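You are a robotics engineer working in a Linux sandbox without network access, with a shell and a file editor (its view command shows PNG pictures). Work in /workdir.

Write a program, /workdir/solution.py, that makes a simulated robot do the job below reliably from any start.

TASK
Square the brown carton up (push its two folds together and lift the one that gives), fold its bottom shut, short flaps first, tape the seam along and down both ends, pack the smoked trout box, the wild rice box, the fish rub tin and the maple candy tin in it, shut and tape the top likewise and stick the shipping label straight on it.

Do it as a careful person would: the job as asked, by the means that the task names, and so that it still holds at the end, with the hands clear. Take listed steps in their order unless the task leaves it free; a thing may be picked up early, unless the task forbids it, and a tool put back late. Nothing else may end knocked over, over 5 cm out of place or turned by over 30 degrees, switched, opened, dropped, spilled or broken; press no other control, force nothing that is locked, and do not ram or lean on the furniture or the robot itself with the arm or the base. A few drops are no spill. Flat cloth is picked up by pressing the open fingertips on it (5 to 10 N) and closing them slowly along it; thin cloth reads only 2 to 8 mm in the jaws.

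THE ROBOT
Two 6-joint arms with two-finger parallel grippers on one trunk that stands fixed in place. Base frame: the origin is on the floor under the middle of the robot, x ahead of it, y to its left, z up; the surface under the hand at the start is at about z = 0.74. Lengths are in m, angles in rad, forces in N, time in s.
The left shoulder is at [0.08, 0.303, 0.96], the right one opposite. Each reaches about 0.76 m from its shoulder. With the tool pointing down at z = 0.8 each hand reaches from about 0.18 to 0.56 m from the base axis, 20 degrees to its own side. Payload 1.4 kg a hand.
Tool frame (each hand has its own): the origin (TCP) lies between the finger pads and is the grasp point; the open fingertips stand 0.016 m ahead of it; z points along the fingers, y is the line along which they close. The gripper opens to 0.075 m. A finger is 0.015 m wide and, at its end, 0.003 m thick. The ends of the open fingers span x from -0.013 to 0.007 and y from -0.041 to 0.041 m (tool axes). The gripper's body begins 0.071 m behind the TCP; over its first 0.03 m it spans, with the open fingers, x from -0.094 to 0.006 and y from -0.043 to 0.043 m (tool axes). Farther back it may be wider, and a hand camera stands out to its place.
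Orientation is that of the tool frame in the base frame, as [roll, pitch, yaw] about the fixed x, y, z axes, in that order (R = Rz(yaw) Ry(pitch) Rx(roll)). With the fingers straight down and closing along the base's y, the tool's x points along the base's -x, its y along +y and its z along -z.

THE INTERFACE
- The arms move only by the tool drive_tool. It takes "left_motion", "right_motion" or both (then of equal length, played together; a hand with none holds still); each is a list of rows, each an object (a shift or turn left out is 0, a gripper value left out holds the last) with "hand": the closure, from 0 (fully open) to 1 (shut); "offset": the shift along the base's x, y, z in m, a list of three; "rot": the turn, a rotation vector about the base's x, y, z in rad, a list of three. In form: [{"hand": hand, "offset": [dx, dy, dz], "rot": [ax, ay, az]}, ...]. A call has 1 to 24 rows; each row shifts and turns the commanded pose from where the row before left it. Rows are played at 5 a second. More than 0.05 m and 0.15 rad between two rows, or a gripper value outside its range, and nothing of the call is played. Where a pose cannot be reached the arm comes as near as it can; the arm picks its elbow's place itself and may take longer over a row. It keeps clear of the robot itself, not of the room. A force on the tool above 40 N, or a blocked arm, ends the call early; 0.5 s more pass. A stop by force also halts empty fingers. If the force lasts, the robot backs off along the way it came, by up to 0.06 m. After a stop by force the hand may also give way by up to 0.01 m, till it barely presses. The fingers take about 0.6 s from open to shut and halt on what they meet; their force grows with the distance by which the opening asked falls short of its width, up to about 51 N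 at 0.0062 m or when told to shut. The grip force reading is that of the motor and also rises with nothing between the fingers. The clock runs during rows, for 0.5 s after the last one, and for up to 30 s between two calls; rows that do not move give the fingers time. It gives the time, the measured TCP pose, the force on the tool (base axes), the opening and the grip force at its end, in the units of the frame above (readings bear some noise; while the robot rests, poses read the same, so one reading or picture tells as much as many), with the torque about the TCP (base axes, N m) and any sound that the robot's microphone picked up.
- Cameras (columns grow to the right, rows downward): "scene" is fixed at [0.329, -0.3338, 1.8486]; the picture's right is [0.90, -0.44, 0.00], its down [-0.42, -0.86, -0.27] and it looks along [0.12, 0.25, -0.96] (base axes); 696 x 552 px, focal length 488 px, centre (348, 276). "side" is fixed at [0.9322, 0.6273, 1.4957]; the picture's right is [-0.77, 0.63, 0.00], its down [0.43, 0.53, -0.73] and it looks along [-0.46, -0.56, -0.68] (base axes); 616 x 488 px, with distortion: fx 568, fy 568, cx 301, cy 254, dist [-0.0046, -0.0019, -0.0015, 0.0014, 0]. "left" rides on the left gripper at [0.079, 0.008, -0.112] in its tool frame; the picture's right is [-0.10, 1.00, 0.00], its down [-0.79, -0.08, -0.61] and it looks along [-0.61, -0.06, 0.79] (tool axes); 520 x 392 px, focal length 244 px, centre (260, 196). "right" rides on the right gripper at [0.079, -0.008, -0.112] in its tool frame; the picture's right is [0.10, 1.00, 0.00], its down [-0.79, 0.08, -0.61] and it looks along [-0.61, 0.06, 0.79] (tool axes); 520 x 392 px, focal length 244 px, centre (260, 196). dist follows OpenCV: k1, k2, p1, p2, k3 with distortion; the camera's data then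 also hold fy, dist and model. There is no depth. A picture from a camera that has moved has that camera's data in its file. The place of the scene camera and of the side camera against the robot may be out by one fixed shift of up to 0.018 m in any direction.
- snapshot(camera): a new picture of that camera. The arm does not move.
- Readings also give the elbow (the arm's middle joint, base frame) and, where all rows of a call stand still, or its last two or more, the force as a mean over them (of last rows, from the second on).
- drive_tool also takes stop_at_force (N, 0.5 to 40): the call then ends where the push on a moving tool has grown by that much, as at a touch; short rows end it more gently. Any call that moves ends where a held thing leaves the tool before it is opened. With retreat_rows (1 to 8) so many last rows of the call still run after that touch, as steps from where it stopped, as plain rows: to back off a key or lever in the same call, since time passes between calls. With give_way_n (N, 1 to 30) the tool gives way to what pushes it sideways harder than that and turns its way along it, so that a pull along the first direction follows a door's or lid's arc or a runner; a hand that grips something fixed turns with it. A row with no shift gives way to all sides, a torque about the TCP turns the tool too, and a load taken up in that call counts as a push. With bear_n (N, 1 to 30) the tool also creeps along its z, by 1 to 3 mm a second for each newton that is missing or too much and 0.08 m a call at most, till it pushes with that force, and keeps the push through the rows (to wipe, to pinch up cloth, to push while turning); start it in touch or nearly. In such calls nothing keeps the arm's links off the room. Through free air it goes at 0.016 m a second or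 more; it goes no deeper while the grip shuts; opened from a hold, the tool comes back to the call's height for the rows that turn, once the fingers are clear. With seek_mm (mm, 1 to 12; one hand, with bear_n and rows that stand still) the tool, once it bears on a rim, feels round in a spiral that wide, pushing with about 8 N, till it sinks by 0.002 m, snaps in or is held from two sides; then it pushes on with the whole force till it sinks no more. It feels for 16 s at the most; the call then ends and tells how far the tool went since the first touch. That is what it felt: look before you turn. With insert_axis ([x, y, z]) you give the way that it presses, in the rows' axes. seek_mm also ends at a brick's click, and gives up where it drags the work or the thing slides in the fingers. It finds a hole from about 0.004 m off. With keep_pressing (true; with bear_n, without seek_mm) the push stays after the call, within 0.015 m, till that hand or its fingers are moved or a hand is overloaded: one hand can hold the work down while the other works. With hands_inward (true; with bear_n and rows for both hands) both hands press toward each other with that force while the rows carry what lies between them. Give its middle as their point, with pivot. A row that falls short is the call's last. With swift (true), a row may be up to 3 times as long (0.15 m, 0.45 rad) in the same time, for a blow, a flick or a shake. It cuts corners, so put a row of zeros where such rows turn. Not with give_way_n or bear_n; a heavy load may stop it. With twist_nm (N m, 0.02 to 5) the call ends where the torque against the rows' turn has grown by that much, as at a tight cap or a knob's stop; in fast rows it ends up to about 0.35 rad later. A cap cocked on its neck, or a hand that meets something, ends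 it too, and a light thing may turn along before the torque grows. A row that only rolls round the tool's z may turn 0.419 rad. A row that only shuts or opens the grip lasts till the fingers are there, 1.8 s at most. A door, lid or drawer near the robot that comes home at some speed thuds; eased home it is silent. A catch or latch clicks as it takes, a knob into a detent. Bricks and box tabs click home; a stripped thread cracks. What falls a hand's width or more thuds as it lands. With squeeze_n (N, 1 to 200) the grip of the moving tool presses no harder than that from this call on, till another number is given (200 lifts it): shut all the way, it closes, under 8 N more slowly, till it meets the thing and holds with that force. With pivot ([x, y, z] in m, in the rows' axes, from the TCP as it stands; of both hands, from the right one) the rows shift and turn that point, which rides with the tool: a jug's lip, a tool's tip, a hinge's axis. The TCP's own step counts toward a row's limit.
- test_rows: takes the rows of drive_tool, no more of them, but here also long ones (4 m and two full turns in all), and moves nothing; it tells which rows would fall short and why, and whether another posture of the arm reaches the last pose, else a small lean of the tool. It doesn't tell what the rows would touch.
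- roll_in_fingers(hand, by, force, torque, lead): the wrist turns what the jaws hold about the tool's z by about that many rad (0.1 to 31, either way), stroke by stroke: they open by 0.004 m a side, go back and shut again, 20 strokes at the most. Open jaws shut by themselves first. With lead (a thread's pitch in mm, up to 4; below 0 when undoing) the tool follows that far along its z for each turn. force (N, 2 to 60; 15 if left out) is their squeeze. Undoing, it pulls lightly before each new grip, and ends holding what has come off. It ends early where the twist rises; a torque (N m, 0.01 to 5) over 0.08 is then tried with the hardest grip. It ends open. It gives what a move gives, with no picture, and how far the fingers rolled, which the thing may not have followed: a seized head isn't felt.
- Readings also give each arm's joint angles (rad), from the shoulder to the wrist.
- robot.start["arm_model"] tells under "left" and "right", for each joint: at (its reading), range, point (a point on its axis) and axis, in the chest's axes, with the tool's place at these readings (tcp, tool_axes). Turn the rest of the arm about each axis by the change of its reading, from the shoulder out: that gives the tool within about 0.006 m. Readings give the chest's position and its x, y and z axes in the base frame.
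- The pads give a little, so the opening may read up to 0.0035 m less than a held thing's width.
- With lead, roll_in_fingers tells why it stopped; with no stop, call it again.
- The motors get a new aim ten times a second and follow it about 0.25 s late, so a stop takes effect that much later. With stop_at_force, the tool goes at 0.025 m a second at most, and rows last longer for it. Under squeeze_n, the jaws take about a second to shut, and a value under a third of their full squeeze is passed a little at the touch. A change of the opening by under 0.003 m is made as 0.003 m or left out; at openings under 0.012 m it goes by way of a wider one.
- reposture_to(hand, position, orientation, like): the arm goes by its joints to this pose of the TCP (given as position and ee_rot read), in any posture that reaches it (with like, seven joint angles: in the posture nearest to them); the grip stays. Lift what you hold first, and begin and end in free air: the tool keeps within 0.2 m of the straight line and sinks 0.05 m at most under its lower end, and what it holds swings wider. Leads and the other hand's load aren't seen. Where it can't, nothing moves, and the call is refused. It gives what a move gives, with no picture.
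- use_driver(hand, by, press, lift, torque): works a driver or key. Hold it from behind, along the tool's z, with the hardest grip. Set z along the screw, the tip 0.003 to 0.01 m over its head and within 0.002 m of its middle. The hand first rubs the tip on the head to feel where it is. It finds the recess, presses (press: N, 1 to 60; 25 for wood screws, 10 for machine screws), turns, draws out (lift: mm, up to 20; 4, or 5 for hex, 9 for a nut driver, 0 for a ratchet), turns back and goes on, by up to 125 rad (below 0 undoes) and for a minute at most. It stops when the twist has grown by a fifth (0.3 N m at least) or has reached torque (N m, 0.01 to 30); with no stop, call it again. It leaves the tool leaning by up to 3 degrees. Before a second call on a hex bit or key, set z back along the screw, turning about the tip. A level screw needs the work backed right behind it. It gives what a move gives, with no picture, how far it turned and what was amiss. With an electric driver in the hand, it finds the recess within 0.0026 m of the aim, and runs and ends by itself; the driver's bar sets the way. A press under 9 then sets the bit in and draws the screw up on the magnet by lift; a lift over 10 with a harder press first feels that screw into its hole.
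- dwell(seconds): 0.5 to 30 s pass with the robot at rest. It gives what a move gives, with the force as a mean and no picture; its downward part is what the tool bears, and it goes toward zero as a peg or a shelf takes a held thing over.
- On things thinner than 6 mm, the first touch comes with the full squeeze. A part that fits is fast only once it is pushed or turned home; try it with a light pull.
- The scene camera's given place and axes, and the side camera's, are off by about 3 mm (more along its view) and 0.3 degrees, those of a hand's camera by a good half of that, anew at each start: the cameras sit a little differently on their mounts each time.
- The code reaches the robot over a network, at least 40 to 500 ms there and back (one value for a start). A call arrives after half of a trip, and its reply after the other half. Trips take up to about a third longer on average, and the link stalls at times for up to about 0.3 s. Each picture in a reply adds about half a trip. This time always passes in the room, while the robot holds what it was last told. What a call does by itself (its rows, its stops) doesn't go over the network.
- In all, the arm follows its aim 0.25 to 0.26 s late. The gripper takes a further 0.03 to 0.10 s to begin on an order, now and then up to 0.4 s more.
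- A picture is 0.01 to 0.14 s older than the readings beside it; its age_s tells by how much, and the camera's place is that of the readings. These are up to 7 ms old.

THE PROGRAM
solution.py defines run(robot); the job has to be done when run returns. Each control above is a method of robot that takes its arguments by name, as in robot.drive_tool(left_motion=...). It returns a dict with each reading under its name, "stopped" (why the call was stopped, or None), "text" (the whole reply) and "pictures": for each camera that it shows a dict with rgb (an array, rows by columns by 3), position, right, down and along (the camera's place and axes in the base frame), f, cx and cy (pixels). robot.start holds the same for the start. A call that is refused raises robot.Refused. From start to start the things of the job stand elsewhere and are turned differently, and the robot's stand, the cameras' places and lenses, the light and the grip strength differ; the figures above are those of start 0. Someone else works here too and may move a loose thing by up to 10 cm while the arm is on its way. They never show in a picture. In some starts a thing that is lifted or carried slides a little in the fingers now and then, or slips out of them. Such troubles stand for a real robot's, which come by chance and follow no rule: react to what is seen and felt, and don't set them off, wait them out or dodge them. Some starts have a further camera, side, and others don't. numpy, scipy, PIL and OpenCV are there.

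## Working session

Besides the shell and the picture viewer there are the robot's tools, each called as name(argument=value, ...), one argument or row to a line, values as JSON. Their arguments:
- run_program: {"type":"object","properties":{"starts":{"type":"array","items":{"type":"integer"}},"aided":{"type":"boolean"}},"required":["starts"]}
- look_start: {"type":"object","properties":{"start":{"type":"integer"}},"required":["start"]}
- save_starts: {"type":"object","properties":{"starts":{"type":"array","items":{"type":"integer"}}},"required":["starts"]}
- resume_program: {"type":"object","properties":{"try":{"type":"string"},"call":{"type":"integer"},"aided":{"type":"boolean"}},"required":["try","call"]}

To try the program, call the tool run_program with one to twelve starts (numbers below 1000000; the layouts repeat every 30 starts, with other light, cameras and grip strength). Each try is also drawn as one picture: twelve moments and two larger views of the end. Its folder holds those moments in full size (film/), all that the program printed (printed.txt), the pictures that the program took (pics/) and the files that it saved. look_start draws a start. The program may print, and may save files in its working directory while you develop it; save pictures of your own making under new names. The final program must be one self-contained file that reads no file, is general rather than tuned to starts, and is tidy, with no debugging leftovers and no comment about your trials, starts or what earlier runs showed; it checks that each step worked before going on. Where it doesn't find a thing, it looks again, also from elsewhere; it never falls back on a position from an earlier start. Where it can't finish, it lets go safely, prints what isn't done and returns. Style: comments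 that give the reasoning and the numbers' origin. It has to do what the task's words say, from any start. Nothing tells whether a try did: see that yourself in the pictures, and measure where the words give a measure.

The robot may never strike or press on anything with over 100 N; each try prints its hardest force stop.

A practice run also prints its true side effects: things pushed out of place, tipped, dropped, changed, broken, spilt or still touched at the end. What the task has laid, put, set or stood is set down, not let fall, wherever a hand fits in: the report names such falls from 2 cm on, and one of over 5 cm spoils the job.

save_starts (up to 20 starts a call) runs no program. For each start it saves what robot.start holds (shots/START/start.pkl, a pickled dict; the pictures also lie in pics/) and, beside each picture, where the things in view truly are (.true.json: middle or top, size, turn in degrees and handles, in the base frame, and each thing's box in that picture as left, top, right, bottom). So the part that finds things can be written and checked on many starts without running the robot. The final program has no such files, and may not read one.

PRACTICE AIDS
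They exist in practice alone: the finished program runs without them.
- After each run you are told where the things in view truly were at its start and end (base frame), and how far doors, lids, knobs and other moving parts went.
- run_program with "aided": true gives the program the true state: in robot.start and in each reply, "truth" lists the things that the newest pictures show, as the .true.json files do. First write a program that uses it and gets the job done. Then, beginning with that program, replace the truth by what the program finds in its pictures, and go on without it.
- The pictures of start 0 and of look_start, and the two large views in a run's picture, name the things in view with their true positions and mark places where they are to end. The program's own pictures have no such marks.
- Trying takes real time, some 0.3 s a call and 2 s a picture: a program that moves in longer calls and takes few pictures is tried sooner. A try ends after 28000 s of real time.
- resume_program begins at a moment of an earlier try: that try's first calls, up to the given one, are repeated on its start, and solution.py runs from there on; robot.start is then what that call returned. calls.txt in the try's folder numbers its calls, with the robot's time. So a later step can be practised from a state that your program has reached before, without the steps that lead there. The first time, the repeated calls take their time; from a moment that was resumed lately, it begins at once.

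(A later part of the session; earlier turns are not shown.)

run_program(
  starts=[0,2,8,14,19,21],
  aided=true,
)

```text
start 0: the program ran to its end; ended at 355 s after 167 calls; force stops 1, the hardest at 40 N; side effects: none; picture: runs/081_start0/film.png
truly, at the start (base frame, m): brown carton middle [0.484, 0.089, 0.742], turned -100.0 degrees; smoked trout box middle [0.32, 0.256, 0.754], turned 103.0 degrees; brown carton inside top [0.441, 0.097, 0.823], turned -100.0 degrees; wild rice box middle [0.38, 0.427, 0.758], turned 137.0 degrees; fish rub tin middle [0.491, 0.428, 0.759], turned 173.0 degrees; maple candy tin middle [0.535, 0.306, 0.759], turned -6.0 degrees; shipping label middle [0.385, -0.496, 0.815], turned -65.0 degrees; brown carton back bottom flap middle [0.366, -0.052, 0.751], turned to 0.0 degrees (shut 90.0, open 0.0); brown carton back wall middle [0.456, -0.068, 0.751], turned to 178.0 degrees (shut 90.0, open 0.0); brown carton front bottom flap middle [0.395, 0.105, 0.742], turned to 0.0 degrees (shut 90.0, open 0.0); brown carton left bottom flap middle [0.404, 0.134, 0.748], turned to 0.0 degrees (shut 90.0, open 0.0); brown carton left wall middle [0.49, 0.119, 0.748], turned to 2.0 degrees (shut 90.0, open 0.0); brown carton back top flap middle [0.546, -0.084, 0.751], turned to 0.0 degrees (shut 90.0, open 0.0); brown carton front top flap middle [0.574, 0.073, 0.742], turned to 0.0 degrees (shut 90.0, open 0.0); brown carton left top flap middle [0.576, 0.104, 0.748], turned to 0.0 degrees (shut 90.0, open 0.0); blue tape gun middle [0.51, -0.295, 0.769], turned -8.0 degrees
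truly, at the end (base frame, m): brown carton middle [0.437, 0.079, 0.742], turned -90.0 degrees; smoked trout box middle [0.455, 0.537, 0.754], turned -1.0 degrees; brown carton inside top [0.392, 0.079, 0.823], turned -90.0 degrees; wild rice box middle [0.38, 0.427, 0.758], turned 137.0 degrees; fish rub tin middle [0.491, 0.428, 0.759], turned 173.0 degrees; maple candy tin middle [0.341, 0.337, 0.759], turned -4.0 degrees; shipping label middle [0.385, -0.496, 0.815], turned -65.0 degrees; brown carton right wall middle [0.436, -0.107, 0.767], turned to 18.3 degrees (shut 90.0, open 0.0); brown carton left wall middle [0.437, 0.114, 0.771], turned to 18.3 degrees (shut 90.0, open 0.0); brown carton right top flap middle [0.523, -0.108, 0.767], turned to -0.0 degrees (shut 90.0, open 0.0); brown carton right bottom flap middle [0.348, -0.107, 0.767], turned to -0.0 degrees (shut 90.0, open 0.0); brown carton back wall middle [0.436, -0.073, 0.796], turned to 161.7 degrees (shut 90.0, open 0.0); brown carton left top flap middle [0.524, 0.113, 0.771], turned to 0.0 degrees (shut 90.0, open 0.0); brown carton left bottom flap middle [0.35, 0.114, 0.771], turned to 0.0 degrees (shut 90.0, open 0.0); brown carton back top flap middle [0.527, -0.073, 0.796], turned to 0.0 degrees (shut 90.0, open 0.0); brown carton back bottom flap middle [0.345, -0.072, 0.796], turned to 0.0 degrees (shut 90.0, open 0.0)
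truly, parts that move: brown carton back bottom flap turns from 90 (shut) to 0 (open) degrees: 0 at the start, 0 to 0 on the way, 0 at the end; brown carton back wall turns from 90 (shut) to 0 (open) degrees: 178 at the start, 118.3 to 178 on the way, 161.7 at the end; brown carton front bottom flap turns from 90 (shut) to 0 (open) degrees: 0 at the start, 0 to 0 on the way, 0 at the end; brown carton left bottom flap turns from 90 (shut) to 0 (open) degrees: 0 at the start, 0 to 0 on the way, 0 at the end; brown carton left wall turns from 90 (shut) to 0 (open) degrees: 2 at the start, 2 to 61.7 on the way, 18.3 at the end; brown carton back top flap turns from 90 (shut) to 0 (open) degrees: 0 at the start, 0 to 0 on the way, 0 at the end; brown carton front top flap turns from 90 (shut) to 0 (open) degrees: 0 at the start, 0 to 0.1 on the way, 0.1 at the end; brown carton left top flap turns from 90 (shut) to 0 (open) degrees: 0 at the start, 0 to 0 on the way, 0 at the end
165 FAILED an arm stopped (stopped in row 4 (left hand): the force on the tool passed its limit at 40 N (the readings are from after the stop); the commanded pose is now the measured one) @square_up:1313

start 2: the program ran to its end; ended at 254 s after 127 calls; force stops 1, the hardest at 40 N; side effects: none; picture: runs/081_start2/film.png
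truly, at the start (base frame, m): brown carton middle [0.442, -0.006, 0.742], turned -77.0 degrees; smoked trout box middle [0.325, 0.241, 0.754], turned 119.0 degrees; brown carton inside top [0.399, -0.016, 0.823], turned -77.0 degrees; wild rice box middle [0.462, 0.411, 0.758], turned 36.0 degrees; fish rub tin middle [0.47, 0.194, 0.759], turned 95.0 degrees; maple candy tin middle [0.607, 0.275, 0.759], turned 88.0 degrees; shipping label middle [0.552, -0.555, 0.815], turned -110.0 degrees; blue tape gun middle [0.405, -0.379, 0.769], turned 1.0 degrees; label feeder middle [0.577, -0.564, 0.777], turned -110.0 degrees; brown carton right bottom flap middle [0.4, -0.211, 0.745], turned to -0.0 degrees (shut 90.0, open 0.0); brown carton back bottom flap middle [0.39, -0.182, 0.751], turned to 0.0 degrees (shut 90.0, open 0.0); brown carton right wall middle [0.486, -0.191, 0.745], turned to 2.0 degrees (shut 90.0, open 0.0); brown carton back wall middle [0.479, -0.161, 0.751], turned to 178.0 degrees (shut 90.0, open 0.0)
truly, at the end (base frame, m): smoked trout box middle [0.332, 0.357, 0.754], turned 150.0 degrees; brown carton inside top [0.383, 0.082, 0.823], turned -89.0 degrees; wild rice box middle [0.462, 0.411, 0.758], turned 36.0 degrees; fish rub tin middle [0.365, 0.457, 0.759], turned 95.0 degrees; maple candy tin middle [0.525, 0.337, 0.759], turned 88.0 degrees; shipping label middle [0.552, -0.555, 0.815], turned -110.0 degrees; brown carton left wall middle [0.427, 0.113, 0.748], turned to 2.0 degrees (shut 90.0, open 0.0); brown carton right wall middle [0.431, -0.107, 0.745], turned to 2.0 degrees (shut 90.0, open 0.0); brown carton left bottom flap middle [0.339, 0.112, 0.748], turned to 0.0 degrees (shut 90.0, open 0.0); brown carton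 right bottom flap middle [0.343, -0.108, 0.745], turned to -0.0 degrees (shut 90.0, open 0.0); brown carton back wall middle [0.43, -0.077, 0.751], turned to 178.0 degrees (shut 90.0, open 0.0); brown carton left top flap middle [0.514, 0.115, 0.748], turned to 0.0 degrees (shut 90.0, open 0.0); brown carton front bottom flap middle [0.336, 0.082, 0.742], turned to 0.0 degrees (shut 90.0, open 0.0); brown carton back bottom flap middle [0.339, -0.078, 0.751], turned to 0.0 degrees (shut 90.0, open 0.0); brown carton back top flap middle [0.521, -0.075, 0.751], turned to 0.0 degrees (shut 90.0, open 0.0); brown carton front top flap middle [0.519, 0.085, 0.742], turned to 0.0 degrees (shut 90.0, open 0.0)
truly, parts that move: brown carton right bottom flap turns from 90 (shut) to 0 (open) degrees: -0 at the start, -0 to -0 on the way, -0 at the end; brown carton back bottom flap turns from 90 (shut) to 0 (open) degrees: 0 at the start, 0 to 0 on the way, 0 at the end; brown carton right wall turns from 90 (shut) to 0 (open) degrees: 2 at the start, 2 to 2 on the way, 2 at the end; brown carton back wall turns from 90 (shut) to 0 (open) degrees: 178 at the start, 178 to 178 on the way, 178 at the end; brown carton left bottom flap turns from 90 (shut) to 0 (open) degrees: 0 at the start, 0 to 0 on the way, 0 at the end; brown carton left wall turns from 90 (shut) to 0 (open) degrees: 2 at the start, 2 to 2 on the way, 2 at the end; brown carton left top flap turns from 90 (shut) to 0 (open) degrees: 0 at the start, 0 to 0 on the way, 0 at the end; brown carton front top flap turns from 90 (shut) to 0 (open) degrees: 0 at the start, 0 to 0 on the way, 0 at the end
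125 FAILED an arm stopped (stopped in row 8 (left hand): the force on the tool passed its limit at 40 N (the readings are from after the stop); the commanded pose is now the measured one) @square_up:1314

start 8: the program ran to its end; ended at 206 s after 113 calls; force stops 0; side effects: none; picture: runs/081_start8/film.png
truly, at the start (base frame, m): brown carton middle [0.382, -0.035, 0.742], turned -119.0 degrees; smoked trout box middle [0.355, 0.341, 0.754], turned 151.0 degrees; brown carton inside top [0.342, -0.014, 0.824], turned -119.0 degrees; wild rice box middle [0.301, 0.182, 0.758], turned 172.0 degrees; fish rub tin middle [0.456, 0.207, 0.759], turned -176.0 degrees; maple candy tin middle [0.538, 0.138, 0.759], turned 142.0 degrees; shipping label middle [0.325, -0.566, 0.815], turned -110.0 degrees; brown carton back wall middle [0.304, -0.175, 0.751], turned to 178.0 degrees (shut 90.0, open 0.0); brown carton back top flap middle [0.384, -0.219, 0.751], turned to 0.1 degrees (shut 90.0, open 0.0); brown carton right wall middle [0.289, -0.201, 0.744], turned to 2.0 degrees (shut 90.0, open 0.0); brown carton back bottom flap middle [0.224, -0.13, 0.751], turned to 0.0 degrees (shut 90.0, open 0.0); brown carton front top flap middle [0.461, -0.079, 0.742], turned to 0.0 degrees (shut 90.0, open 0.0); brown carton left wall middle [0.396, -0.009, 0.749], turned to 2.0 degrees (shut 90.0, open 0.0); brown carton left top flap middle [0.473, -0.051, 0.749], turned to 0.0 degrees (shut 90.0, open 0.0); blue tape gun middle [0.424, -0.328, 0.769], turned -6.0 degrees; brown carton left bottom flap middle [0.32, 0.034, 0.749], turned to 0.0 degrees (shut 90.0, open 0.0)
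truly, at the end (base frame, m): brown carton middle [0.381, -0.035, 0.742], turned -119.0 degrees; smoked trout box middle [0.355, 0.341, 0.754], turned 151.0 degrees; brown carton inside top [0.342, -0.013, 0.823], turned -119.0 degrees; wild rice box middle [0.443, 0.421, 0.758], turned -180.0 degrees; maple candy tin middle [0.543, 0.335, 0.759], turned 142.0 degrees; shipping label middle [0.325, -0.566, 0.815], turned -110.0 degrees; brown carton left wall middle [0.396, -0.009, 0.748], turned to 2.0 degrees (shut 90.0, open 0.0); brown carton left bottom flap middle [0.319, 0.034, 0.748], turned to 0.0 degrees (shut 90.0, open 0.0); brown carton right wall middle [0.288, -0.201, 0.745], turned to 2.0 degrees (shut 90.0, open 0.0); brown carton left top flap middle [0.472, -0.052, 0.748], turned to 0.1 degrees (shut 90.0, open 0.0); brown carton back wall middle [0.303, -0.175, 0.751], turned to 178.0 degrees (shut 90.0, open 0.0); brown carton right top flap middle [0.364, -0.244, 0.744], turned to -0.1 degrees (shut 90.0, open 0.0); brown carton front bottom flap middle [0.301, 0.01, 0.742], turned to 0.3 degrees (shut 90.0, open 0.0); brown carton front top flap middle [0.461, -0.08, 0.742], turned to -0.0 degrees (shut 90.0, open 0.0); brown carton back bottom flap middle [0.223, -0.13, 0.751], turned to 0.0 degrees (shut 90.0, open 0.0); brown carton back top flap middle [0.382, -0.219, 0.751], turned to -0.3 degrees (shut 90.0, open 0.0)
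truly, parts that move: brown carton back wall turns from 90 (shut) to 0 (open) degrees: 178 at the start, 178 to 178 on the way, 178 at the end; brown carton back top flap turns from 90 (shut) to 0 (open) degrees: 0.1 at the start, -0.3 to 0.1 on the way, -0.3 at the end; brown carton right wall turns from 90 (shut) to 0 (open) degrees: 2 at the start, 2 to 2 on the way, 2 at the end; brown carton back bottom flap turns from 90 (shut) to 0 (open) degrees: 0 at the start, 0 to 0 on the way, 0 at the end; brown carton front top flap turns from 90 (shut) to 0 (open) degrees: 0 at the start, 0 to 0 on the way, -0 at the end; brown carton left wall turns from 90 (shut) to 0 (open) degrees: 2 at the start, 2 to 2 on the way, 2 at the end; brown carton left top flap turns from 90 (shut) to 0 (open) degrees: 0 at the start, 0 to 0.1 on the way, 0.1 at the end; brown carton left bottom flap turns from 90 (shut) to 0 (open) degrees: 0 at the start, 0 to 0 on the way, 0 at the end
111 FAILED an arm stopped (out of reach) @square_up:1313 place_flat:1240 slide_flat:1224

start 14: the program ran to its end; ended at 398 s after 216 calls; force stops 1, the hardest at 40 N; side effects: none; picture: runs/081_start14/film.png
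truly, at the start (base frame, m): brown carton middle [0.477, 0.002, 0.742], turned -85.0 degrees; smoked trout box middle [0.508, 0.178, 0.754], turned -6.0 degrees; brown carton inside top [0.433, -0.002, 0.823], turned -85.0 degrees; wild rice box middle [0.527, 0.309, 0.758], turned -112.0 degrees; fish rub tin middle [0.711, 0.177, 0.759], turned -95.0 degrees; maple candy tin middle [0.694, 0.022, 0.759], turned 142.0 degrees; shipping label middle [0.649, -0.559, 0.815], turned -86.0 degrees; brown carton back bottom flap middle [0.401, -0.165, 0.751], turned to 0.0 degrees (shut 90.0, open 0.0); brown carton front bottom flap middle [0.386, -0.006, 0.742], turned to 0.0 degrees (shut 90.0, open 0.0); brown carton left bottom flap middle [0.387, 0.024, 0.748], turned to 0.0 degrees (shut 90.0, open 0.0); brown carton back wall middle [0.492, -0.157, 0.751], turned to 178.0 degrees (shut 90.0, open 0.0); brown carton left wall middle [0.474, 0.032, 0.748], turned to 2.0 degrees (shut 90.0, open 0.0); brown carton back top flap middle [0.583, -0.148, 0.751], turned to 0.0 degrees (shut 90.0, open 0.0); brown carton front top flap middle [0.568, 0.011, 0.742], turned to 0.0 degrees (shut 90.0, open 0.0); brown carton left top flap middle [0.561, 0.041, 0.748], turned to 0.0 degrees (shut 90.0, open 0.0); blue tape gun middle [0.554, -0.342, 0.769], turned -1.0 degrees
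truly, at the end (base frame, m): brown carton middle [0.415, 0.093, 0.742], turned -91.0 degrees; smoked trout box middle [0.408, 0.371, 0.754], turned 0.0 degrees; brown carton inside top [0.37, 0.094, 0.823], turned -91.0 degrees; wild rice box middle [0.402, 0.473, 0.758], turned 180.0 degrees; fish rub tin middle [0.537, 0.421, 0.759], turned -96.0 degrees; maple candy tin middle [0.401, 0.574, 0.759], turned 161.0 degrees; shipping label middle [0.649, -0.559, 0.815], turned -86.0 degrees; brown carton left wall middle [0.416, 0.127, 0.769], turned to 17.4 degrees (shut 90.0, open 0.0); brown carton right wall middle [0.41, -0.094, 0.766], turned to 17.4 degrees (shut 90.0, open 0.0); brown carton left bottom flap middle [0.328, 0.129, 0.769], turned to 0.0 degrees (shut 90.0, open 0.0); brown carton left top flap middle [0.503, 0.125, 0.769], turned to 0.0 degrees (shut 90.0, open 0.0); brown carton right bottom flap middle [0.323, -0.092, 0.766], turned to -0.0 degrees (shut 90.0, open 0.0); brown carton back wall middle [0.411, -0.06, 0.793], turned to 162.6 degrees (shut 90.0, open 0.0); brown carton front bottom flap middle [0.324, 0.095, 0.742], turned to 0.1 degrees (shut 90.0, open 0.0); brown carton front top flap middle [0.506, 0.09, 0.742], turned to 0.6 degrees (shut 90.0, open 0.0); brown carton back top flap middle [0.502, -0.062, 0.793], turned to 0.0 degrees (shut 90.0, open 0.0)
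truly, parts that move: brown carton back bottom flap turns from 90 (shut) to 0 (open) degrees: 0 at the start, 0 to 0 on the way, 0 at the end; brown carton front bottom flap turns from 90 (shut) to 0 (open) degrees: 0 at the start, 0 to 0.1 on the way, 0.1 at the end; brown carton left bottom flap turns from 90 (shut) to 0 (open) degrees: 0 at the start, 0 to 0 on the way, 0 at the end; brown carton back wall turns from 90 (shut) to 0 (open) degrees: 178 at the start, 120.7 to 178 on the way, 162.6 at the end; brown carton left wall turns from 90 (shut) to 0 (open) degrees: 2 at the start, 2 to 59.3 on the way, 17.4 at the end; brown carton back top flap turns from 90 (shut) to 0 (open) degrees: 0 at the start, 0 to 0 on the way, 0 at the end; brown carton front top flap turns from 90 (shut) to 0 (open) degrees: 0 at the start, 0 to 0.6 on the way, 0.6 at the end; brown carton left top flap turns from 90 (shut) to 0 (open) degrees: 0 at the start, 0 to 0 on the way, 0 at the end
214 FAILED an arm stopped (stopped in row 7 (left hand): the force on the tool passed its limit at 40 N (the readings are from after the stop); the commanded pose is now the measured one) @square_up:1314

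start 19: the program ran to its end; ended at 208 s after 85 calls; force stops 0; side effects: none; picture: runs/081_start19/film.png
truly, at the start (base frame, m): brown carton middle [0.298, 0.118, 0.742], turned -74.0 degrees; smoked trout box middle [0.236, 0.407, 0.754], turned -85.0 degrees; brown carton inside top [0.256, 0.105, 0.823], turned -74.0 degrees; wild rice box middle [0.359, 0.424, 0.758], turned 171.0 degrees; fish rub tin middle [0.401, 0.308, 0.759], turned -86.0 degrees; maple candy tin middle [0.502, 0.335, 0.759], turned -58.0 degrees; shipping label middle [0.459, -0.416, 0.815], turned -112.0 degrees; brown carton back bottom flap middle [0.256, -0.061, 0.751], turned to 0.0 degrees (shut 90.0, open 0.0); brown carton back wall middle [0.343, -0.036, 0.751], turned to 178.0 degrees (shut 90.0, open 0.0); brown carton front bottom flap middle [0.211, 0.092, 0.742], turned to 0.0 degrees (shut 90.0, open 0.0); brown carton left bottom flap middle [0.206, 0.122, 0.748], turned to 0.0 degrees (shut 90.0, open 0.0); brown carton left wall middle [0.29, 0.147, 0.748], turned to 2.0 degrees (shut 90.0, open 0.0); brown carton back top flap middle [0.431, -0.01, 0.751], turned to 0.0 degrees (shut 90.0, open 0.0); brown carton front top flap middle [0.386, 0.144, 0.742], turned to 0.0 degrees (shut 90.0, open 0.0); brown carton left top flap middle [0.374, 0.171, 0.748], turned to 0.0 degrees (shut 90.0, open 0.0); blue tape gun middle [0.369, -0.238, 0.769], turned -6.0 degrees
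truly, at the end (base frame, m): brown carton middle [0.298, 0.118, 0.742], turned -74.0 degrees; smoked trout box middle [0.236, 0.407, 0.754], turned -85.0 degrees; brown carton inside top [0.256, 0.105, 0.823], turned -74.0 degrees; wild rice box middle [0.359, 0.424, 0.758], turned 171.0 degrees; fish rub tin middle [0.482, 0.43, 0.759], turned -86.0 degrees; maple candy tin middle [0.502, 0.335, 0.759], turned -58.0 degrees; shipping label middle [0.459, -0.416, 0.815], turned -112.0 degrees; brown carton left wall middle [0.29, 0.147, 0.748], turned to 2.0 degrees (shut 90.0, open 0.0); brown carton right wall middle [0.352, -0.065, 0.745], turned to 2.0 degrees (shut 90.0, open 0.0); brown carton left bottom flap middle [0.206, 0.122, 0.748], turned to 0.0 degrees (shut 90.0, open 0.0); brown carton back wall middle [0.343, -0.036, 0.751], turned to 178.0 degrees (shut 90.0, open 0.0); brown carton right bottom flap middle [0.268, -0.089, 0.745], turned to -0.0 degrees (shut 90.0, open 0.0); brown carton left top flap middle [0.374, 0.171, 0.748], turned to 0.0 degrees (shut 90.0, open 0.0); brown carton front bottom flap middle [0.211, 0.092, 0.742], turned to 0.0 degrees (shut 90.0, open 0.0); brown carton back top flap middle [0.431, -0.01, 0.751], turned to 0.0 degrees (shut 90.0, open 0.0); brown carton back bottom flap middle [0.256, -0.061, 0.751], turned to 0.0 degrees (shut 90.0, open 0.0)
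truly, parts that move: brown carton back bottom flap turns from 90 (shut) to 0 (open) degrees: 0 at the start, 0 to 0 on the way, 0 at the end; brown carton back wall turns from 90 (shut) to 0 (open) degrees: 178 at the start, 178 to 178 on the way, 178 at the end; brown carton front bottom flap turns from 90 (shut) to 0 (open) degrees: 0 at the start, 0 to 0 on the way, 0 at the end; brown carton left bottom flap turns from 90 (shut) to 0 (open) degrees: 0 at the start, 0 to 0 on the way, 0 at the end; brown carton left wall turns from 90 (shut) to 0 (open) degrees: 2 at the start, 2 to 2 on the way, 2 at the end; brown carton back top flap turns from 90 (shut) to 0 (open) degrees: 0 at the start, 0 to 0 on the way, 0 at the end; brown carton front top flap turns from 90 (shut) to 0 (open) degrees: 0 at the start, 0 to 0 on the way, 0 at the end; brown carton left top flap turns from 90 (shut) to 0 (open) degrees: 0 at the start, 0 to 0 on the way, 0 at the end
83 FAILED an arm stopped (out of reach) @square_up:1313 place_flat:1240 slide_flat:1224

start 21: the program ran to its end; ended at 222 s after 120 calls; force stops 1, the hardest at 42 N; side effects: post carton right is still touched; picture: runs/081_start21/film.png
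truly, at the start (base frame, m): brown carton middle [0.421, 0.097, 0.742], turned 12.0 degrees; smoked trout box middle [0.334, 0.402, 0.754], turned -85.0 degrees; brown carton inside top [0.431, 0.054, 0.823], turned 12.0 degrees; wild rice box middle [0.565, 0.547, 0.758], turned -126.0 degrees; fish rub tin middle [0.673, 0.361, 0.759], turned -155.0 degrees; maple candy tin middle [0.482, 0.426, 0.759], turned 100.0 degrees; shipping label middle [0.437, -0.432, 0.815], turned -69.0 degrees; brown carton left bottom flap middle [0.411, 0.005, 0.748], turned to 0.0 degrees (shut 90.0, open 0.0); brown carton left wall middle [0.392, 0.091, 0.748], turned to 2.0 degrees (shut 90.0, open 0.0); brown carton front bottom flap middle [0.441, 0.008, 0.742], turned to 0.0 degrees (shut 90.0, open 0.0); brown carton left top flap middle [0.373, 0.176, 0.748], turned to 0.0 degrees (shut 90.0, open 0.0); brown carton front top flap middle [0.402, 0.186, 0.742], turned to 0.0 degrees (shut 90.0, open 0.0); blue tape gun middle [0.527, -0.189, 0.769], turned 24.0 degrees; brown carton back top flap middle [0.558, 0.22, 0.751], turned to 0.0 degrees (shut 90.0, open 0.0); brown carton right top flap middle [0.588, 0.223, 0.745], turned to -0.0 degrees (shut 90.0, open 0.0); brown carton back bottom flap middle [0.597, 0.042, 0.751], turned to 0.0 degrees (shut 90.0, open 0.0)
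truly, at the end (base frame, m): smoked trout box middle [0.334, 0.402, 0.754], turned -85.0 degrees; brown carton inside top [0.376, 0.059, 0.823], turned -48.0 degrees; wild rice box middle [0.436, 0.521, 0.758], turned 180.0 degrees; fish rub tin middle [0.435, 0.34, 0.759], turned -156.0 degrees; maple candy tin middle [0.482, 0.426, 0.759], turned 100.0 degrees; shipping label middle [0.437, -0.432, 0.815], turned -69.0 degrees; brown carton right wall middle [0.536, -0.053, 0.745], turned to 2.0 degrees (shut 90.0, open 0.0); brown carton left wall middle [0.39, 0.112, 0.748], turned to 2.0 degrees (shut 90.0, open 0.0); brown carton right bottom flap middle [0.47, -0.111, 0.745], turned to 0.0 degrees (shut 90.0, open 0.0); brown carton back wall middle [0.516, -0.03, 0.751], turned to 178.0 degrees (shut 90.0, open 0.0); brown carton left bottom flap middle [0.324, 0.054, 0.748], turned to 0.0 degrees (shut 90.0, open 0.0); brown carton left top flap middle [0.455, 0.17, 0.748], turned to 0.0 degrees (shut 90.0, open 0.0); brown carton back bottom flap middle [0.448, -0.091, 0.751], turned to 0.0 degrees (shut 90.0, open 0.0); brown carton front bottom flap middle [0.341, 0.028, 0.742], turned to 0.1 degrees (shut 90.0, open 0.0); brown carton back top flap middle [0.584, 0.03, 0.751], turned to -0.2 degrees (shut 90.0, open 0.0); brown carton front top flap middle [0.478, 0.15, 0.742], turned to 0.0 degrees (shut 90.0, open 0.0)
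truly, parts that move: brown carton left bottom flap turns from 90 (shut) to 0 (open) degrees: 0 at the start, 0 to 0 on the way, 0 at the end; brown carton left wall turns from 90 (shut) to 0 (open) degrees: 2 at the start, 2 to 2 on the way, 2 at the end; brown carton front bottom flap turns from 90 (shut) to 0 (open) degrees: 0 at the start, 0 to 0.1 on the way, 0.1 at the end; brown carton left top flap turns from 90 (shut) to 0 (open) degrees: 0 at the start, 0 to 0 on the way, 0 at the end; brown carton front top flap turns from 90 (shut) to 0 (open) degrees: 0 at the start, 0 to 0 on the way, 0 at the end; brown carton back top flap turns from 90 (shut) to 0 (open) degrees: 0 at the start, -0.2 to 0 on the way, -0.2 at the end; brown carton right top flap turns from 90 (shut) to 0 (open) degrees: -0 at the start, -0 to -0 on the way, -0 at the end; brown carton back bottom flap turns from 90 (shut) to 0 (open) degrees: 0 at the start, 0 to 0.5 on the way, 0 at the end
118 FAILED an arm stopped (stopped in row 4 (left hand): the force on the tool passed its limit at 42 N (the readings are from after the stop); the commanded pose is now the measured one) @square_up:1313
```

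```bash
cd /workdir; cut -c1-170 runs/081_start2/log.txt | sed 's/ | [0-9].*//' | head -120
```

```text
1 4s calibrate:538 L[1,-1,0 r0 w75.0] R[0,1,0 r1 w75.0] 
3 9s calibrate:543 L[3,-1,0 r1 w0.0] 
5 12s calibrate:543 L[1,-2,0 r1 w0.0] 
7 16s calibrate:543 L[0,0,-1 r0 w0.0] 
9 20s calibrate:543 L[0,-3,-1 r1 w0.0] 
11 26s calibrate:543 L[0,0,1 r0 w0.0] c 460,-84,746 h13.3 t0 w2 
13 32s calibrate:543 L[0,1,-2 r0 w0.0] 
16 40s calibrate:543 L[-2,1,-2 r0 w0.0] 
18 44s calibrate:543 L[-2,2,-1 r1 w0.0] 
20 49s calibrate:543 L[0,1,1 r0 w0.0]  
22 53s calibrate:545 L[-1,-2,0 r1 w0.0] 
23 58s calibrate:543 R[1,2,0 r1 w0.0] 
25 61s calibrate:543 R[0,1,0 r0 w0.0] 
27 64s calibrate:543 R[-1,-1,-1 r1 w0.0] 
29 69s calibrate:543 R[0,0,-1 r1 w0.0] 
31 74s calibrate:543 R[1,0,1 r1 w0.0] 
33 80s calibrate:543 R[1,-2,-2 r0 w0.0] 
36 89s calibrate:543 R[-1,0,-1 r0 w0.0] 
38 93s calibrate:543 R[-1,-2,-1 r1 w0.0] 
40 98s calibrate:543 R[0,-1,-1 r0 w0.0] 
42 102s calibrate:545 R[-3,2,0 r0 w0.0] 
  = adjust miss 0.30 scene 0,10,10 [-0.3  0.3 -0.1 -1.7  0.6 -2.1] [ 0.3  0.8 -0.1 -0.4 -1.8  1.2]
43  = spot_flat 457,-86 h13.4 T 460,-84 h13
43  = spot_gun 310,-401 h0.4  T 312,-398,769 y1 t0
43  = spot_good 322,243 h118.5  smoke T 325,241,754 y119 t0
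43  = spot_good 459,415 h36.0  wild  T 462,411,758 y36 t0
43  = spot_good 468,196 h13.1  fish  T 470,194,759 y95 t0
43  = spot_good 605,276 h11.6  maple T 607,275,759 y88 t0
== 0 lay the tape gun ready (call 43, 102 s)
44  = spot_gun 310,-401 h0.4  T 312,-398,769 y1 t0
45 115s take_gun:1089 R[2,-1,-1 r1 w55.4]  G 312,-398,769 y1 t0 
46 116s take_gun:1090* R[-3,0,-3 r1 w55.4] 
47 116s take_gun:1090* R[-1,1,1 r0 w55.4] 
48  = still_there True 
49 119s take_gun:1092 R[2,0,3 r1 w55.4] 
50 120s take_gun:1093* R[-1,-1,-1 r1 w55.4] 
51 121s take_gun:1094 R[0,0,-1 r1 w21.8]  G 312,-400,769 y0 t0 
52 123s take_gun:1098 R[-1,0,-1 r1 w21.8]  G 309,-399,910 y0 t0 
53 127s set_down:1121 R[-1,-2,0 r1 w21.8]  G 272,-251,799 y-80 t1 
54 128s set_down:1123 R[-2,-3,2 r1 w21.8]  G 272,-251,769 y-80 t1 
55 129s set_down:1124 R[-1,-3,3 r1 w21.8] 
56 131s set_down:1124 R[-1,-3,3 r1 w54.7]  G 271,-251,769 y-80 t0 
57 133s set_down:1125 R[-1,-3,0 r1 w54.7] 
58 136s move_gun:1132 R[0,1,-1 r0 w54.7] 
59  = spot_gun 268,-257 h-80.2  T 271,-251,769 y-80 t0
== 1 make room (call 59, 136 s)
60  = spot_good 322,243 h118.9  smoke T 325,241,754 y119 t0
60  = spot_good 459,415 h36.8  wild  T 462,411,758 y36 t0
60  = spot_good 468,196 h10.5  fish  T 470,194,759 y95 t0
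60  = spot_good 605,275 h7.5  maple T 607,275,759 y88 t0
62 145s take_good:1156 L[-2,-2,0 r1 w74.6] 
63 146s take_good:1157* L[1,2,-1 r1 w74.6] 
64 147s take_good:1157* L[-2,0,-1 r1 w74.6] 
65  = still_there True 
66 149s take_good:1159 L[0,0,-1 r0 w74.6] 
67 151s take_good:1161 L[0,0,-2 r0 w51.5] 
68 153s take_good:1165 L[-2,0,-2 r1 w51.5] 
69 155s set_down:1121 L[-1,-1,-1 r0 w51.5]  G 271,-251,769 y-80 t0 
70 157s set_down:1123 L[0,1,1 r0 w51.5] 
71 158s set_down:1124 L[0,1,1 r0 w51.5] 
72 159s set_down:1124 L[-2,0,-1 r1 w74.5] 
73 160s set_down:1125 L[-1,0,-2 r1 w74.5] 
74 165s look_at_goods:1145 L[1,1,0 r1 w74.5] 
75  = spot_good 329,359 h149.2  smoke T 332,357,754 y150 t0
75  = spot_good 459,415 h36.4  wild  T 462,411,758 y36 t0
75  = spot_good 468,196 h12.4  fish  T 470,194,759 y95 t0
75  = spot_good 604,275 h6.8  maple T 607,275,759 y88 t0
76 171s take_good:1156 L[-1,-1,-1 r1 w74.5] 
77  = still_there True 
78 173s take_good:1159 L[1,-3,1 r1 w74.5] 
79 174s take_good:1160* L[-4,3,-1 r1 w74.5] 
80 175s take_good:1160* L[-1,-1,-1 r0 w74.5] 
81 176s take_good:1161 L[-1,-2,-1 r0 w51.7] 
82 178s take_good:1165 L[-2,-2,-3 r0 w51.7] 
83 182s set_down:1121 L[1,3,2 r1 w51.7]  G 271,-251,769 y-80 t0 
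84 182s set_down:1122* L[1,-1,-1 r0 w51.7] 
85 184s set_down:1123 L[2,-1,2 r1 w51.7] 
86 185s set_down:1124 L[2,-1,2 r1 w51.7] 
87 186s set_down:1124 L[2,-1,0 r0 w74.6] 
88 188s set_down:1125 L[1,-3,-3 r1 w74.6] 
89 191s look_at_goods:1145 L[3,0,-5 r1 w74.6] 
90  = spot_good 329,359 h149.6  smoke T 332,357,754 y150 t0
90  = spot_good 459,415 h36.4  wild  T 462,411,758 y36 t0
90  = spot_good 361,461 h11.2  fish  T 365,457,759 y95 t0
90  = spot_good 604,276 h3.0  maple T 607,275,759 y88 t0
92 198s take_good:1156 L[-1,-2,0 r0 w74.6] 
93  = still_there True 
94 201s take_good:1159 L[2,-2,4 r1 w74.6] 
95 202s take_good:1160* L[0,0,0 r0 w74.6] 
96 203s take_good:1161 L[-1,1,0 r0 w51.9] 
97 205s take_good:1165 L[-5,2,-14 r2 w51.9] 
98 207s set_down:1121 L[1,-1,-2 r1 w51.9]  G 271,-251,769 y-80 t0 
99 208s set_down:1122* L[-2,1,-6 r1 w51.9] 
100 209s set_down:1122* L[-2,-1,-1 r0 w51.9] 
101 211s set_down:1123 L[1,0,5 r0 w51.9] 
102 212s set_down:1124 L[0,0,4 r1 w51.9] 
103 213s set_down:1124 L[0,0,3 r1 w74.8] 
104 214s set_down:1125 L[-4,-1,-7 r1 w74.8] 
105 218s look_at_goods:1145 L[-4,0,1 r0 w74.8] 
106  = spot_good 329,359 h149.6  smoke T 332,357,754 y150 t0
106  = spot_good 459,415 h36.0  wild  T 462,411,758 y36 t0
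106  = spot_good 361,461 h-12.8  fish  T 365,457,759 y95 t0
106  = spot_good 522,338 h-9.0  maple T 525,337,759 y88 t0
== 2 square the carton up (call 106, 218 s)
107  = spot_flat 457,-86 h13.4 T 460,-84 h13
109 226s slide_flat:1223 L[-2,-2,1 r0 w0.0] R[0,2,0 r1 w0.0]  
110 228s slide_flat:1224 L[0,-2,4 r1 w0.0] R[3,1,4 r1 w0.0] 
111 229s slide_flat:1225* L[2,2,-1 r0 w0.0] R[1,-2,0 r0 w0.0] 
112 230s slide_flat:1225* L[-2,-1,-1 r0 w0.0] 
113  = still_there True 
114 232s slide_flat:1227 L[-1,1,1 r1 w0.0] R[-2,1,0 r2 w0.0] 
115 235s slide_flat:1228 L[-2,-8,3 r2 w0.0] R[12,-7,1 r3 w0.0] 
116 236s slide_flat:1230 L[-2,-2,0 r1 w0.0] R[-4,-2,-5 r1 w0.0] 
117 238s slide_flat:1231 L[-3,0,2 r1 w0.0] R[-2,-2,-5 r1 w0.0] 
118 242s place_flat:1236 L[-3,1,0 r1 w0.0] R[-1,3,-3 r1 w0.0] 
119  = spot_flat 424,10 h1.5 T 427,12 h1
120 248s open_folds:1276 L[0,-1,1 r0 w0.0] R[-1,-1,-2 r1 w15.0] 
121 249s open_folds:1277 L[-1,-1,1 r0 w0.0] R[-2,0,-3 r1 w15.0] 
122 250s open_folds:1278* R[-3,0,-2 r1 w15.0] 
123 251s open_folds:1278* R[-1,1,-1 r1 w15.0] 
```

```bash
cd /workdir && cat > lg <<'E'
#!/bin/bash
# lg RUN_S from [to] : log lines without settles and calibration
d=$(ls -d /workdir/runs/$(printf %03d $((10#${1%_*})))_start${1#*_})
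awk -v a=${2:-0} -v b=${3:-99999} '{n=($1=="==")?last:$1+0; last=n} n>=a&&n<=b' $d/log.txt | grep -v '^[0-9]* [0-9]*s [a-z_]*:[0-9]*\*' | grep -v ' calibrate:' | sed 's/^\([0-9]*\) [0-9]*s /\1 /; s/ w0.0//g; s/  */ /g' | cut -c1-${W:-190}
E
chmod +x lg; ./lg 81_2 123; echo; ./lg 81_0 100 | grep -v spot_good; echo; ./lg 81_21 104 | grep -v spot_good; echo;  ./lg 81_14 150 | grep -v spot_good
```

```text
124 = still_there True 
125 open_folds:1281 L[0,0,0 r0] R[0,0,0 r0 w15.0] 
== 125 FAILED an arm stopped (stopped in row 8 (left hand): the force on the tool passed its limit at 40 N (the readings are from after the stop); the commanded pose is now the measured one)

100 = still_there True 
101 take_good:1159 L[2,-2,2 r0 w74.5] 
103 take_good:1161 L[1,0,-1 r0 w51.9] | 455,537,754 y-1 t0 | 380,427,758 y137 t0 | 491,428,759 y173 t0 | 456,256,759 y-4 t0 
104 take_good:1165 L[-1,1,-6 r1 w51.9] | 455,537,754 y-1 t0 | 380,427,758 y137 t0 | 491,428,759 y173 t0 | 451,256,859 y-4 t1 
105 set_down:1121 L[1,1,0 r1 w51.9] c 471,10,746 h-10.2 t0 w2 G 272,-245,769 y-85 t0 
106 set_down:1123 L[1,1,4 r1 w51.9] 
107 set_down:1124 L[1,1,4 r1 w51.9] 
108 set_down:1124 L[0,1,-1 r1 w74.8] 
109 set_down:1125 L[-2,2,-1 r1 w74.8] 
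110 look_at_goods:1145 L[0,2,0 r1 w74.8] | 455,537,754 y-1 t0 | 380,427,758 y137 t0 | 491,428,759 y173 t0 | 341,337,759 y-4 t0 
112 find:841 L[-1,3,0 r0 w74.8] 
== 2 square the carton up (call 113, 244 s)
114 place_flat:1236 L[2,0,1 r0 w74.8] R[0,0,-3 r0 w74.8] 
115 = spot_flat 470,9 h-10.2 T 470,10 h-10
116 slide_flat:1223 L[-1,2,-1 r1] R[0,-2,-1 r0] c 471,10,746 h-10.2 t0 w2 
117 slide_flat:1224 L[1,0,1 r1] R[1,-2,0 r1] 
120 = still_there True 
121 slide_flat:1227 L[0,0,1 r1] R[1,-1,2 r0] c 470,8,746 h-9.9 t0 w2 
122 slide_flat:1228 L[13,-2,4 r3] R[9,-4,2 r2] c 432,16,746 h-0.8 t0 w2 
123 slide_flat:1230 L[-1,0,-3 r0] R[3,1,1 r0] c 432,16,746 h-1.0 t0 w2 
124 slide_flat:1231 L[0,1,-3 r0] R[-2,0,-2 r0] 
125 place_flat:1236 L[0,-1,-1 r1] R[1,-1,2 r0] 
126 = spot_flat 431,15 h-1.1 T 432,16 h-1
127 open_folds:1276 L[1,0,-1 r0] R[2,1,1 r1 w15.1] c 432,16,746 h-1.0 t0 w2 
128 open_folds:1277 L[0,0,0 r0] R[3,2,2 r1 w15.1] 
131 = still_there True 
132 open_folds:1281 L[-2,-4,2 r1] R[0,-6,1 r1 w14.5] c 432,10,746 h-1.0 t0 w2 
133 open_folds:1284 L[-2,-4,1 r1] R[2,-6,-1 r1 w14.2] c 433,10,754 h-0.5 t2 w2 
134 open_folds:1284 L[-2,-3,1 r1] R[8,-5,2 r2 w13.9] c 436,11,758 h0.3 t0 w10 
135 open_folds:1284 L[-3,-3,0 r1] R[11,-5,4 r3 w13.3] c 438,11,760 h1.0 t0 w11 
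136 open_folds:1284 L[-3,-3,1 r1] R[11,-3,3 r2 w14.2] c 438,14,770 h0.8 t0 w18 
137 open_folds:1284 L[-3,-3,1 r1] R[11,7,10 r3 w14.8] c 437,31,799 h0.5 t0 w43 
138 open_folds:1284 L[-2,-3,2 r1] R[9,15,12 r4 w14.8] c 436,51,814 h0.5 t0 w62 
139 open_folds:1289 L[-2,-2,2 r1] R[0,-1,0 r1 w15.1] c 434,10,756 h-0.5 t0 w9 
140 open_folds:1294 L[0,0,1 r0] 
141 open_folds:1300 R[-1,0,-3 r0 w15.1] 
142 place_flat:1236 L[1,0,-2 r1] R[2,-1,-1 r0 w15.1] 
143 = spot_flat 435,11 h-0.4 T 434,10 h-1
144 open_folds:1276 L[-1,0,-1 r0] R[3,1,0 r1 w9.9] c 434,10,756 h-0.5 t0 w9 
145 open_folds:1277 L[1,0,2 r0] R[4,2,0 r1 w9.9] 
148 = still_there True 
149 open_folds:1281 L[-4,-6,3 r1] R[-2,-3,1 r1 w9.6] c 434,5,756 h-0.3 t0 w9 
150 open_folds:1284 L[-4,-5,3 r1] R[-1,0,3 r1 w9.3] c 435,8,766 h0.0 t0 w16 
151 open_folds:1284 L[-4,-5,2 r1] R[2,4,11 r2 w9.0] c 437,9,772 h0.5 t0 w21 
152 open_folds:1284 L[-4,-4,1 r1] R[6,9,22 r4 w8.7] c 438,13,778 h1.0 t0 w26 
153 open_folds:1284 L[-4,-5,1 r1] R[9,14,17 r5 w9.6] c 439,17,786 h1.5 t0 w32 
154 open_folds:1284 L[-5,-9,2 r2] R[-1,23,9 r6 w9.9] c 436,30,811 h-0.8 t2 w51 
155 open_folds:1284 L[-6,-9,2 r2] R[0,19,11 r5 w9.9] c 436,44,825 h-0.8 t5 w58 
156 open_folds:1289 L[-5,-7,2 r2] R[-2,1,2 r1 w9.9] c 436,4,769 h-0.3 t0 w18 
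157 open_folds:1294 L[0,-1,0 r0] 
158 open_folds:1300 R[-2,0,-2 r1 w9.9] 
159 place_flat:1236 L[0,-1,0 r1] R[0,0,-1 r1 w9.9] 
160 = spot_flat 439,9 h0.2 T 437,-1 h0
161 slide_flat:1223 L[1,2,1 r0] R[-1,-1,2 r0] c 436,4,769 h-0.3 t0 w18 
162 slide_flat:1224 L[1,2,2 r0] R[0,-1,3 r0] 
164 = still_there True 
165 slide_flat:1227 L[0,0,0 r0] R[0,0,0 r0] 
== 165 FAILED an arm stopped (stopped in row 4 (left hand): the force on the tool passed its limit at 40 N (the readings are from after the stop); the commanded pose is now the measured one)

104 = still_there True 
105 slide_flat:1227 L[-3,-1,0 r0] R[-1,4,1 r1] 
106 slide_flat:1228 L[2,15,2 r3] R[15,3,5 r3] 
107 slide_flat:1230 L[-3,2,-8 r1] R[5,0,-2 r1] 
108 slide_flat:1231 L[0,1,-9 r1] R[3,0,2 r1] 
110 place_flat:1236 L[0,0,-2 r1] R[0,-5,-1 r0] 
111 = spot_flat 460,25 h42.2 T 462,25 h42
113 slide_flat:1223 L[-1,-1,0 r1] R[2,2,0 r0] 
114 slide_flat:1224 L[-4,-2,0 r1] R[2,0,1 r1] 
117 = still_there True 
118 slide_flat:1227 L[0,0,0 r0] R[0,0,0 r0] 
== 118 FAILED an arm stopped (stopped in row 4 (left hand): the force on the tool passed its limit at 42 N (the readings are from after the stop); the commanded pose is now the measured one)

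150 slide_flat:1227 L[-1,-2,3 r1] R[-1,3,0 r1] c 486,-79,746 h5.5 t0 w2 
151 slide_flat:1228 L[0,-9,3 r2] R[12,-4,2 r2] c 434,12,746 h0.3 t0 w2 
152 slide_flat:1230 L[-3,-1,-1 r1] R[-2,0,-3 r1] c 434,13,746 h0.3 t0 w2 
153 slide_flat:1231 L[-1,-1,1 r1] R[0,0,-1 r0] 
154 place_flat:1236 L[0,-3,2 r0] R[1,-2,-1 r1] 
155 = spot_flat 431,10 h0.8 T 433,13 h0
156 open_folds:1276 L[-1,0,-1 r0] R[1,-2,-1 r1 w15.0] c 434,13,746 h0.3 t0 w2 
157 open_folds:1277 L[0,1,2 r0] R[3,0,1 r1 w15.0] 
159 = still_there True 
160 open_folds:1281 L[-4,-8,3 r1] R[-3,-3,0 r1 w14.9] c 434,5,746 h0.8 t0 w2 
161 open_folds:1284 L[-4,-7,3 r1] R[-3,-3,-5 r1 w14.3] c 435,6,752 h0.5 t1 w2 
162 open_folds:1284 L[-4,-7,2 r1] R[1,-2,-2 r1 w13.9] c 437,7,756 h1.0 t0 w9 
163 open_folds:1284 L[-4,-7,1 r1] R[4,-1,3 r1 w13.5] c 439,8,759 h2.1 t0 w11 
164 open_folds:1284 L[-4,-6,2 r1] R[6,0,1 r1 w14.3] c 439,10,768 h2.1 t0 w17 
165 open_folds:1284 L[-4,-5,1 r1] R[6,8,6 r3 w14.6] c 438,27,796 h1.8 t0 w41 
166 open_folds:1284 L[-4,-5,1 r1] R[5,15,8 r4 w14.9] c 434,46,812 h2.6 t0 w59 
167 open_folds:1289 L[-4,-3,1 r1] R[-2,-2,-1 r0 w15.0] c 436,8,760 h1.6 t0 w12 
168 open_folds:1294 L[-1,0,-4 r0] 
169 open_folds:1300 R[-3,-1,-3 r1 w15.0] 
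170 place_flat:1236 L[1,0,-4 r0] R[0,-2,-3 r0 w15.0] 
171 = spot_flat 439,6 h2.6 T 435,7 h1
172 slide_flat:1223 L[0,1,0 r0] R[-2,0,-2 r0] c 436,8,760 h1.6 t0 w12 
173 slide_flat:1224 L[-2,2,1 r0] R[-2,1,1 r0] 
175 = still_there True 
176 slide_flat:1227 L[-1,-5,0 r1] R[-1,8,2 r2] c 436,5,760 h1.6 t0 w12 
177 slide_flat:1228 L[3,-10,1 r2] R[10,1,1 r2] c 426,11,759 h-0.3 t0 w11 
178 slide_flat:1230 L[-2,-4,-2 r1] R[-4,0,-5 r1] 
179 slide_flat:1231 L[0,-4,-1 r1] R[0,0,-3 r0] 
180 place_flat:1236 L[0,3,0 r1] R[2,-6,-1 r0] 
181 = spot_flat 428,9 h1.4 T 426,10 h0
182 open_folds:1276 L[1,1,1 r0] R[1,-1,-1 r0 w10.0] c 426,11,759 h-0.3 t0 w11 
183 open_folds:1277 L[1,0,3 r0] R[0,0,0 r0 w10.0] 
185 = still_there True 
186 open_folds:1281 L[-5,-10,3 r1] R[-4,2,0 r1 w9.8] c 425,2,759 h0.5 t0 w11 
187 open_folds:1284 L[-5,-10,2 r1] R[-2,6,0 r2 w9.3] c 426,5,768 h0.8 t0 w18 
188 open_folds:1284 L[-5,-10,2 r1] R[1,11,9 r3 w9.0] c 428,7,774 h1.3 t0 w23 
189 open_folds:1284 L[-6,-9,0 r1] R[5,30,38 r11 w9.2] c 428,16,790 h1.8 t0 w36 
190 open_folds:1284 L[-13,-31,5 r7] R[-4,40,14 r9 w10.0] c 416,4,820 h3.4 t6 w44 
191 open_folds:1284 L[-11,-27,4 r6] R[-4,29,7 r7 w10.0] c 416,12,838 h3.2 t16 w36 
192 open_folds:1284 L[-9,-23,2 r4] R[-1,24,8 r6 w10.0] c 416,29,853 h3.3 t22 w36 
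193 open_folds:1289 L[-8,-18,1 r4] R[1,1,-1 r1 w10.0] c 417,-8,769 h3.1 t0 w18 
194 open_folds:1294 L[-2,0,-7 r1] 
195 open_folds:1300 R[1,1,-4 r1 w10.0] 
196 place_flat:1236 L[1,4,-2 r0] R[-2,-2,-2 r0 w10.0] 
197 = spot_flat 424,-10 h5.2 T 417,-12 h3
198 slide_flat:1223 L[2,0,-4 r0] R[1,1,-1 r0] c 417,-8,769 h3.1 t0 w18 
199 slide_flat:1224 L[0,-3,-4 r0] R[2,1,-2 r0] 
202 = still_there True 
203 slide_flat:1227 L[2,-7,4 r2] R[-4,10,3 r2] c 418,-13,768 h3.1 t0 w18 
204 slide_flat:1228 L[-1,-7,4 r2] R[0,8,2 r2] c 412,16,768 h-1.3 t0 w18 
205 slide_flat:1230 L[1,1,0 r0] R[-3,0,-1 r1] c 413,16,768 h-1.6 t0 w17 
206 slide_flat:1231 L[1,3,0 r0] R[1,1,1 r1] 
207 place_flat:1236 L[0,3,2 r1] R[-2,-2,-1 r1] 
208 = spot_flat 419,13 h0.8 T 414,13 h-1
209 open_folds:1276 L[2,2,2 r1] R[0,-2,3 r0 w20.0] c 413,16,768 h-1.6 t0 w17 
210 open_folds:1277 L[3,3,3 r1] R[3,-2,2 r1 w20.0] 
213 = still_there True 
214 open_folds:1281 L[0,0,0 r0] R[0,0,0 r0 w19.9] 
== 214 FAILED an arm stopped (stopped in row 7 (left hand): the force on the tool passed its limit at 40 N (the readings are from after the stop); the commanded pose is now the measured one)
```

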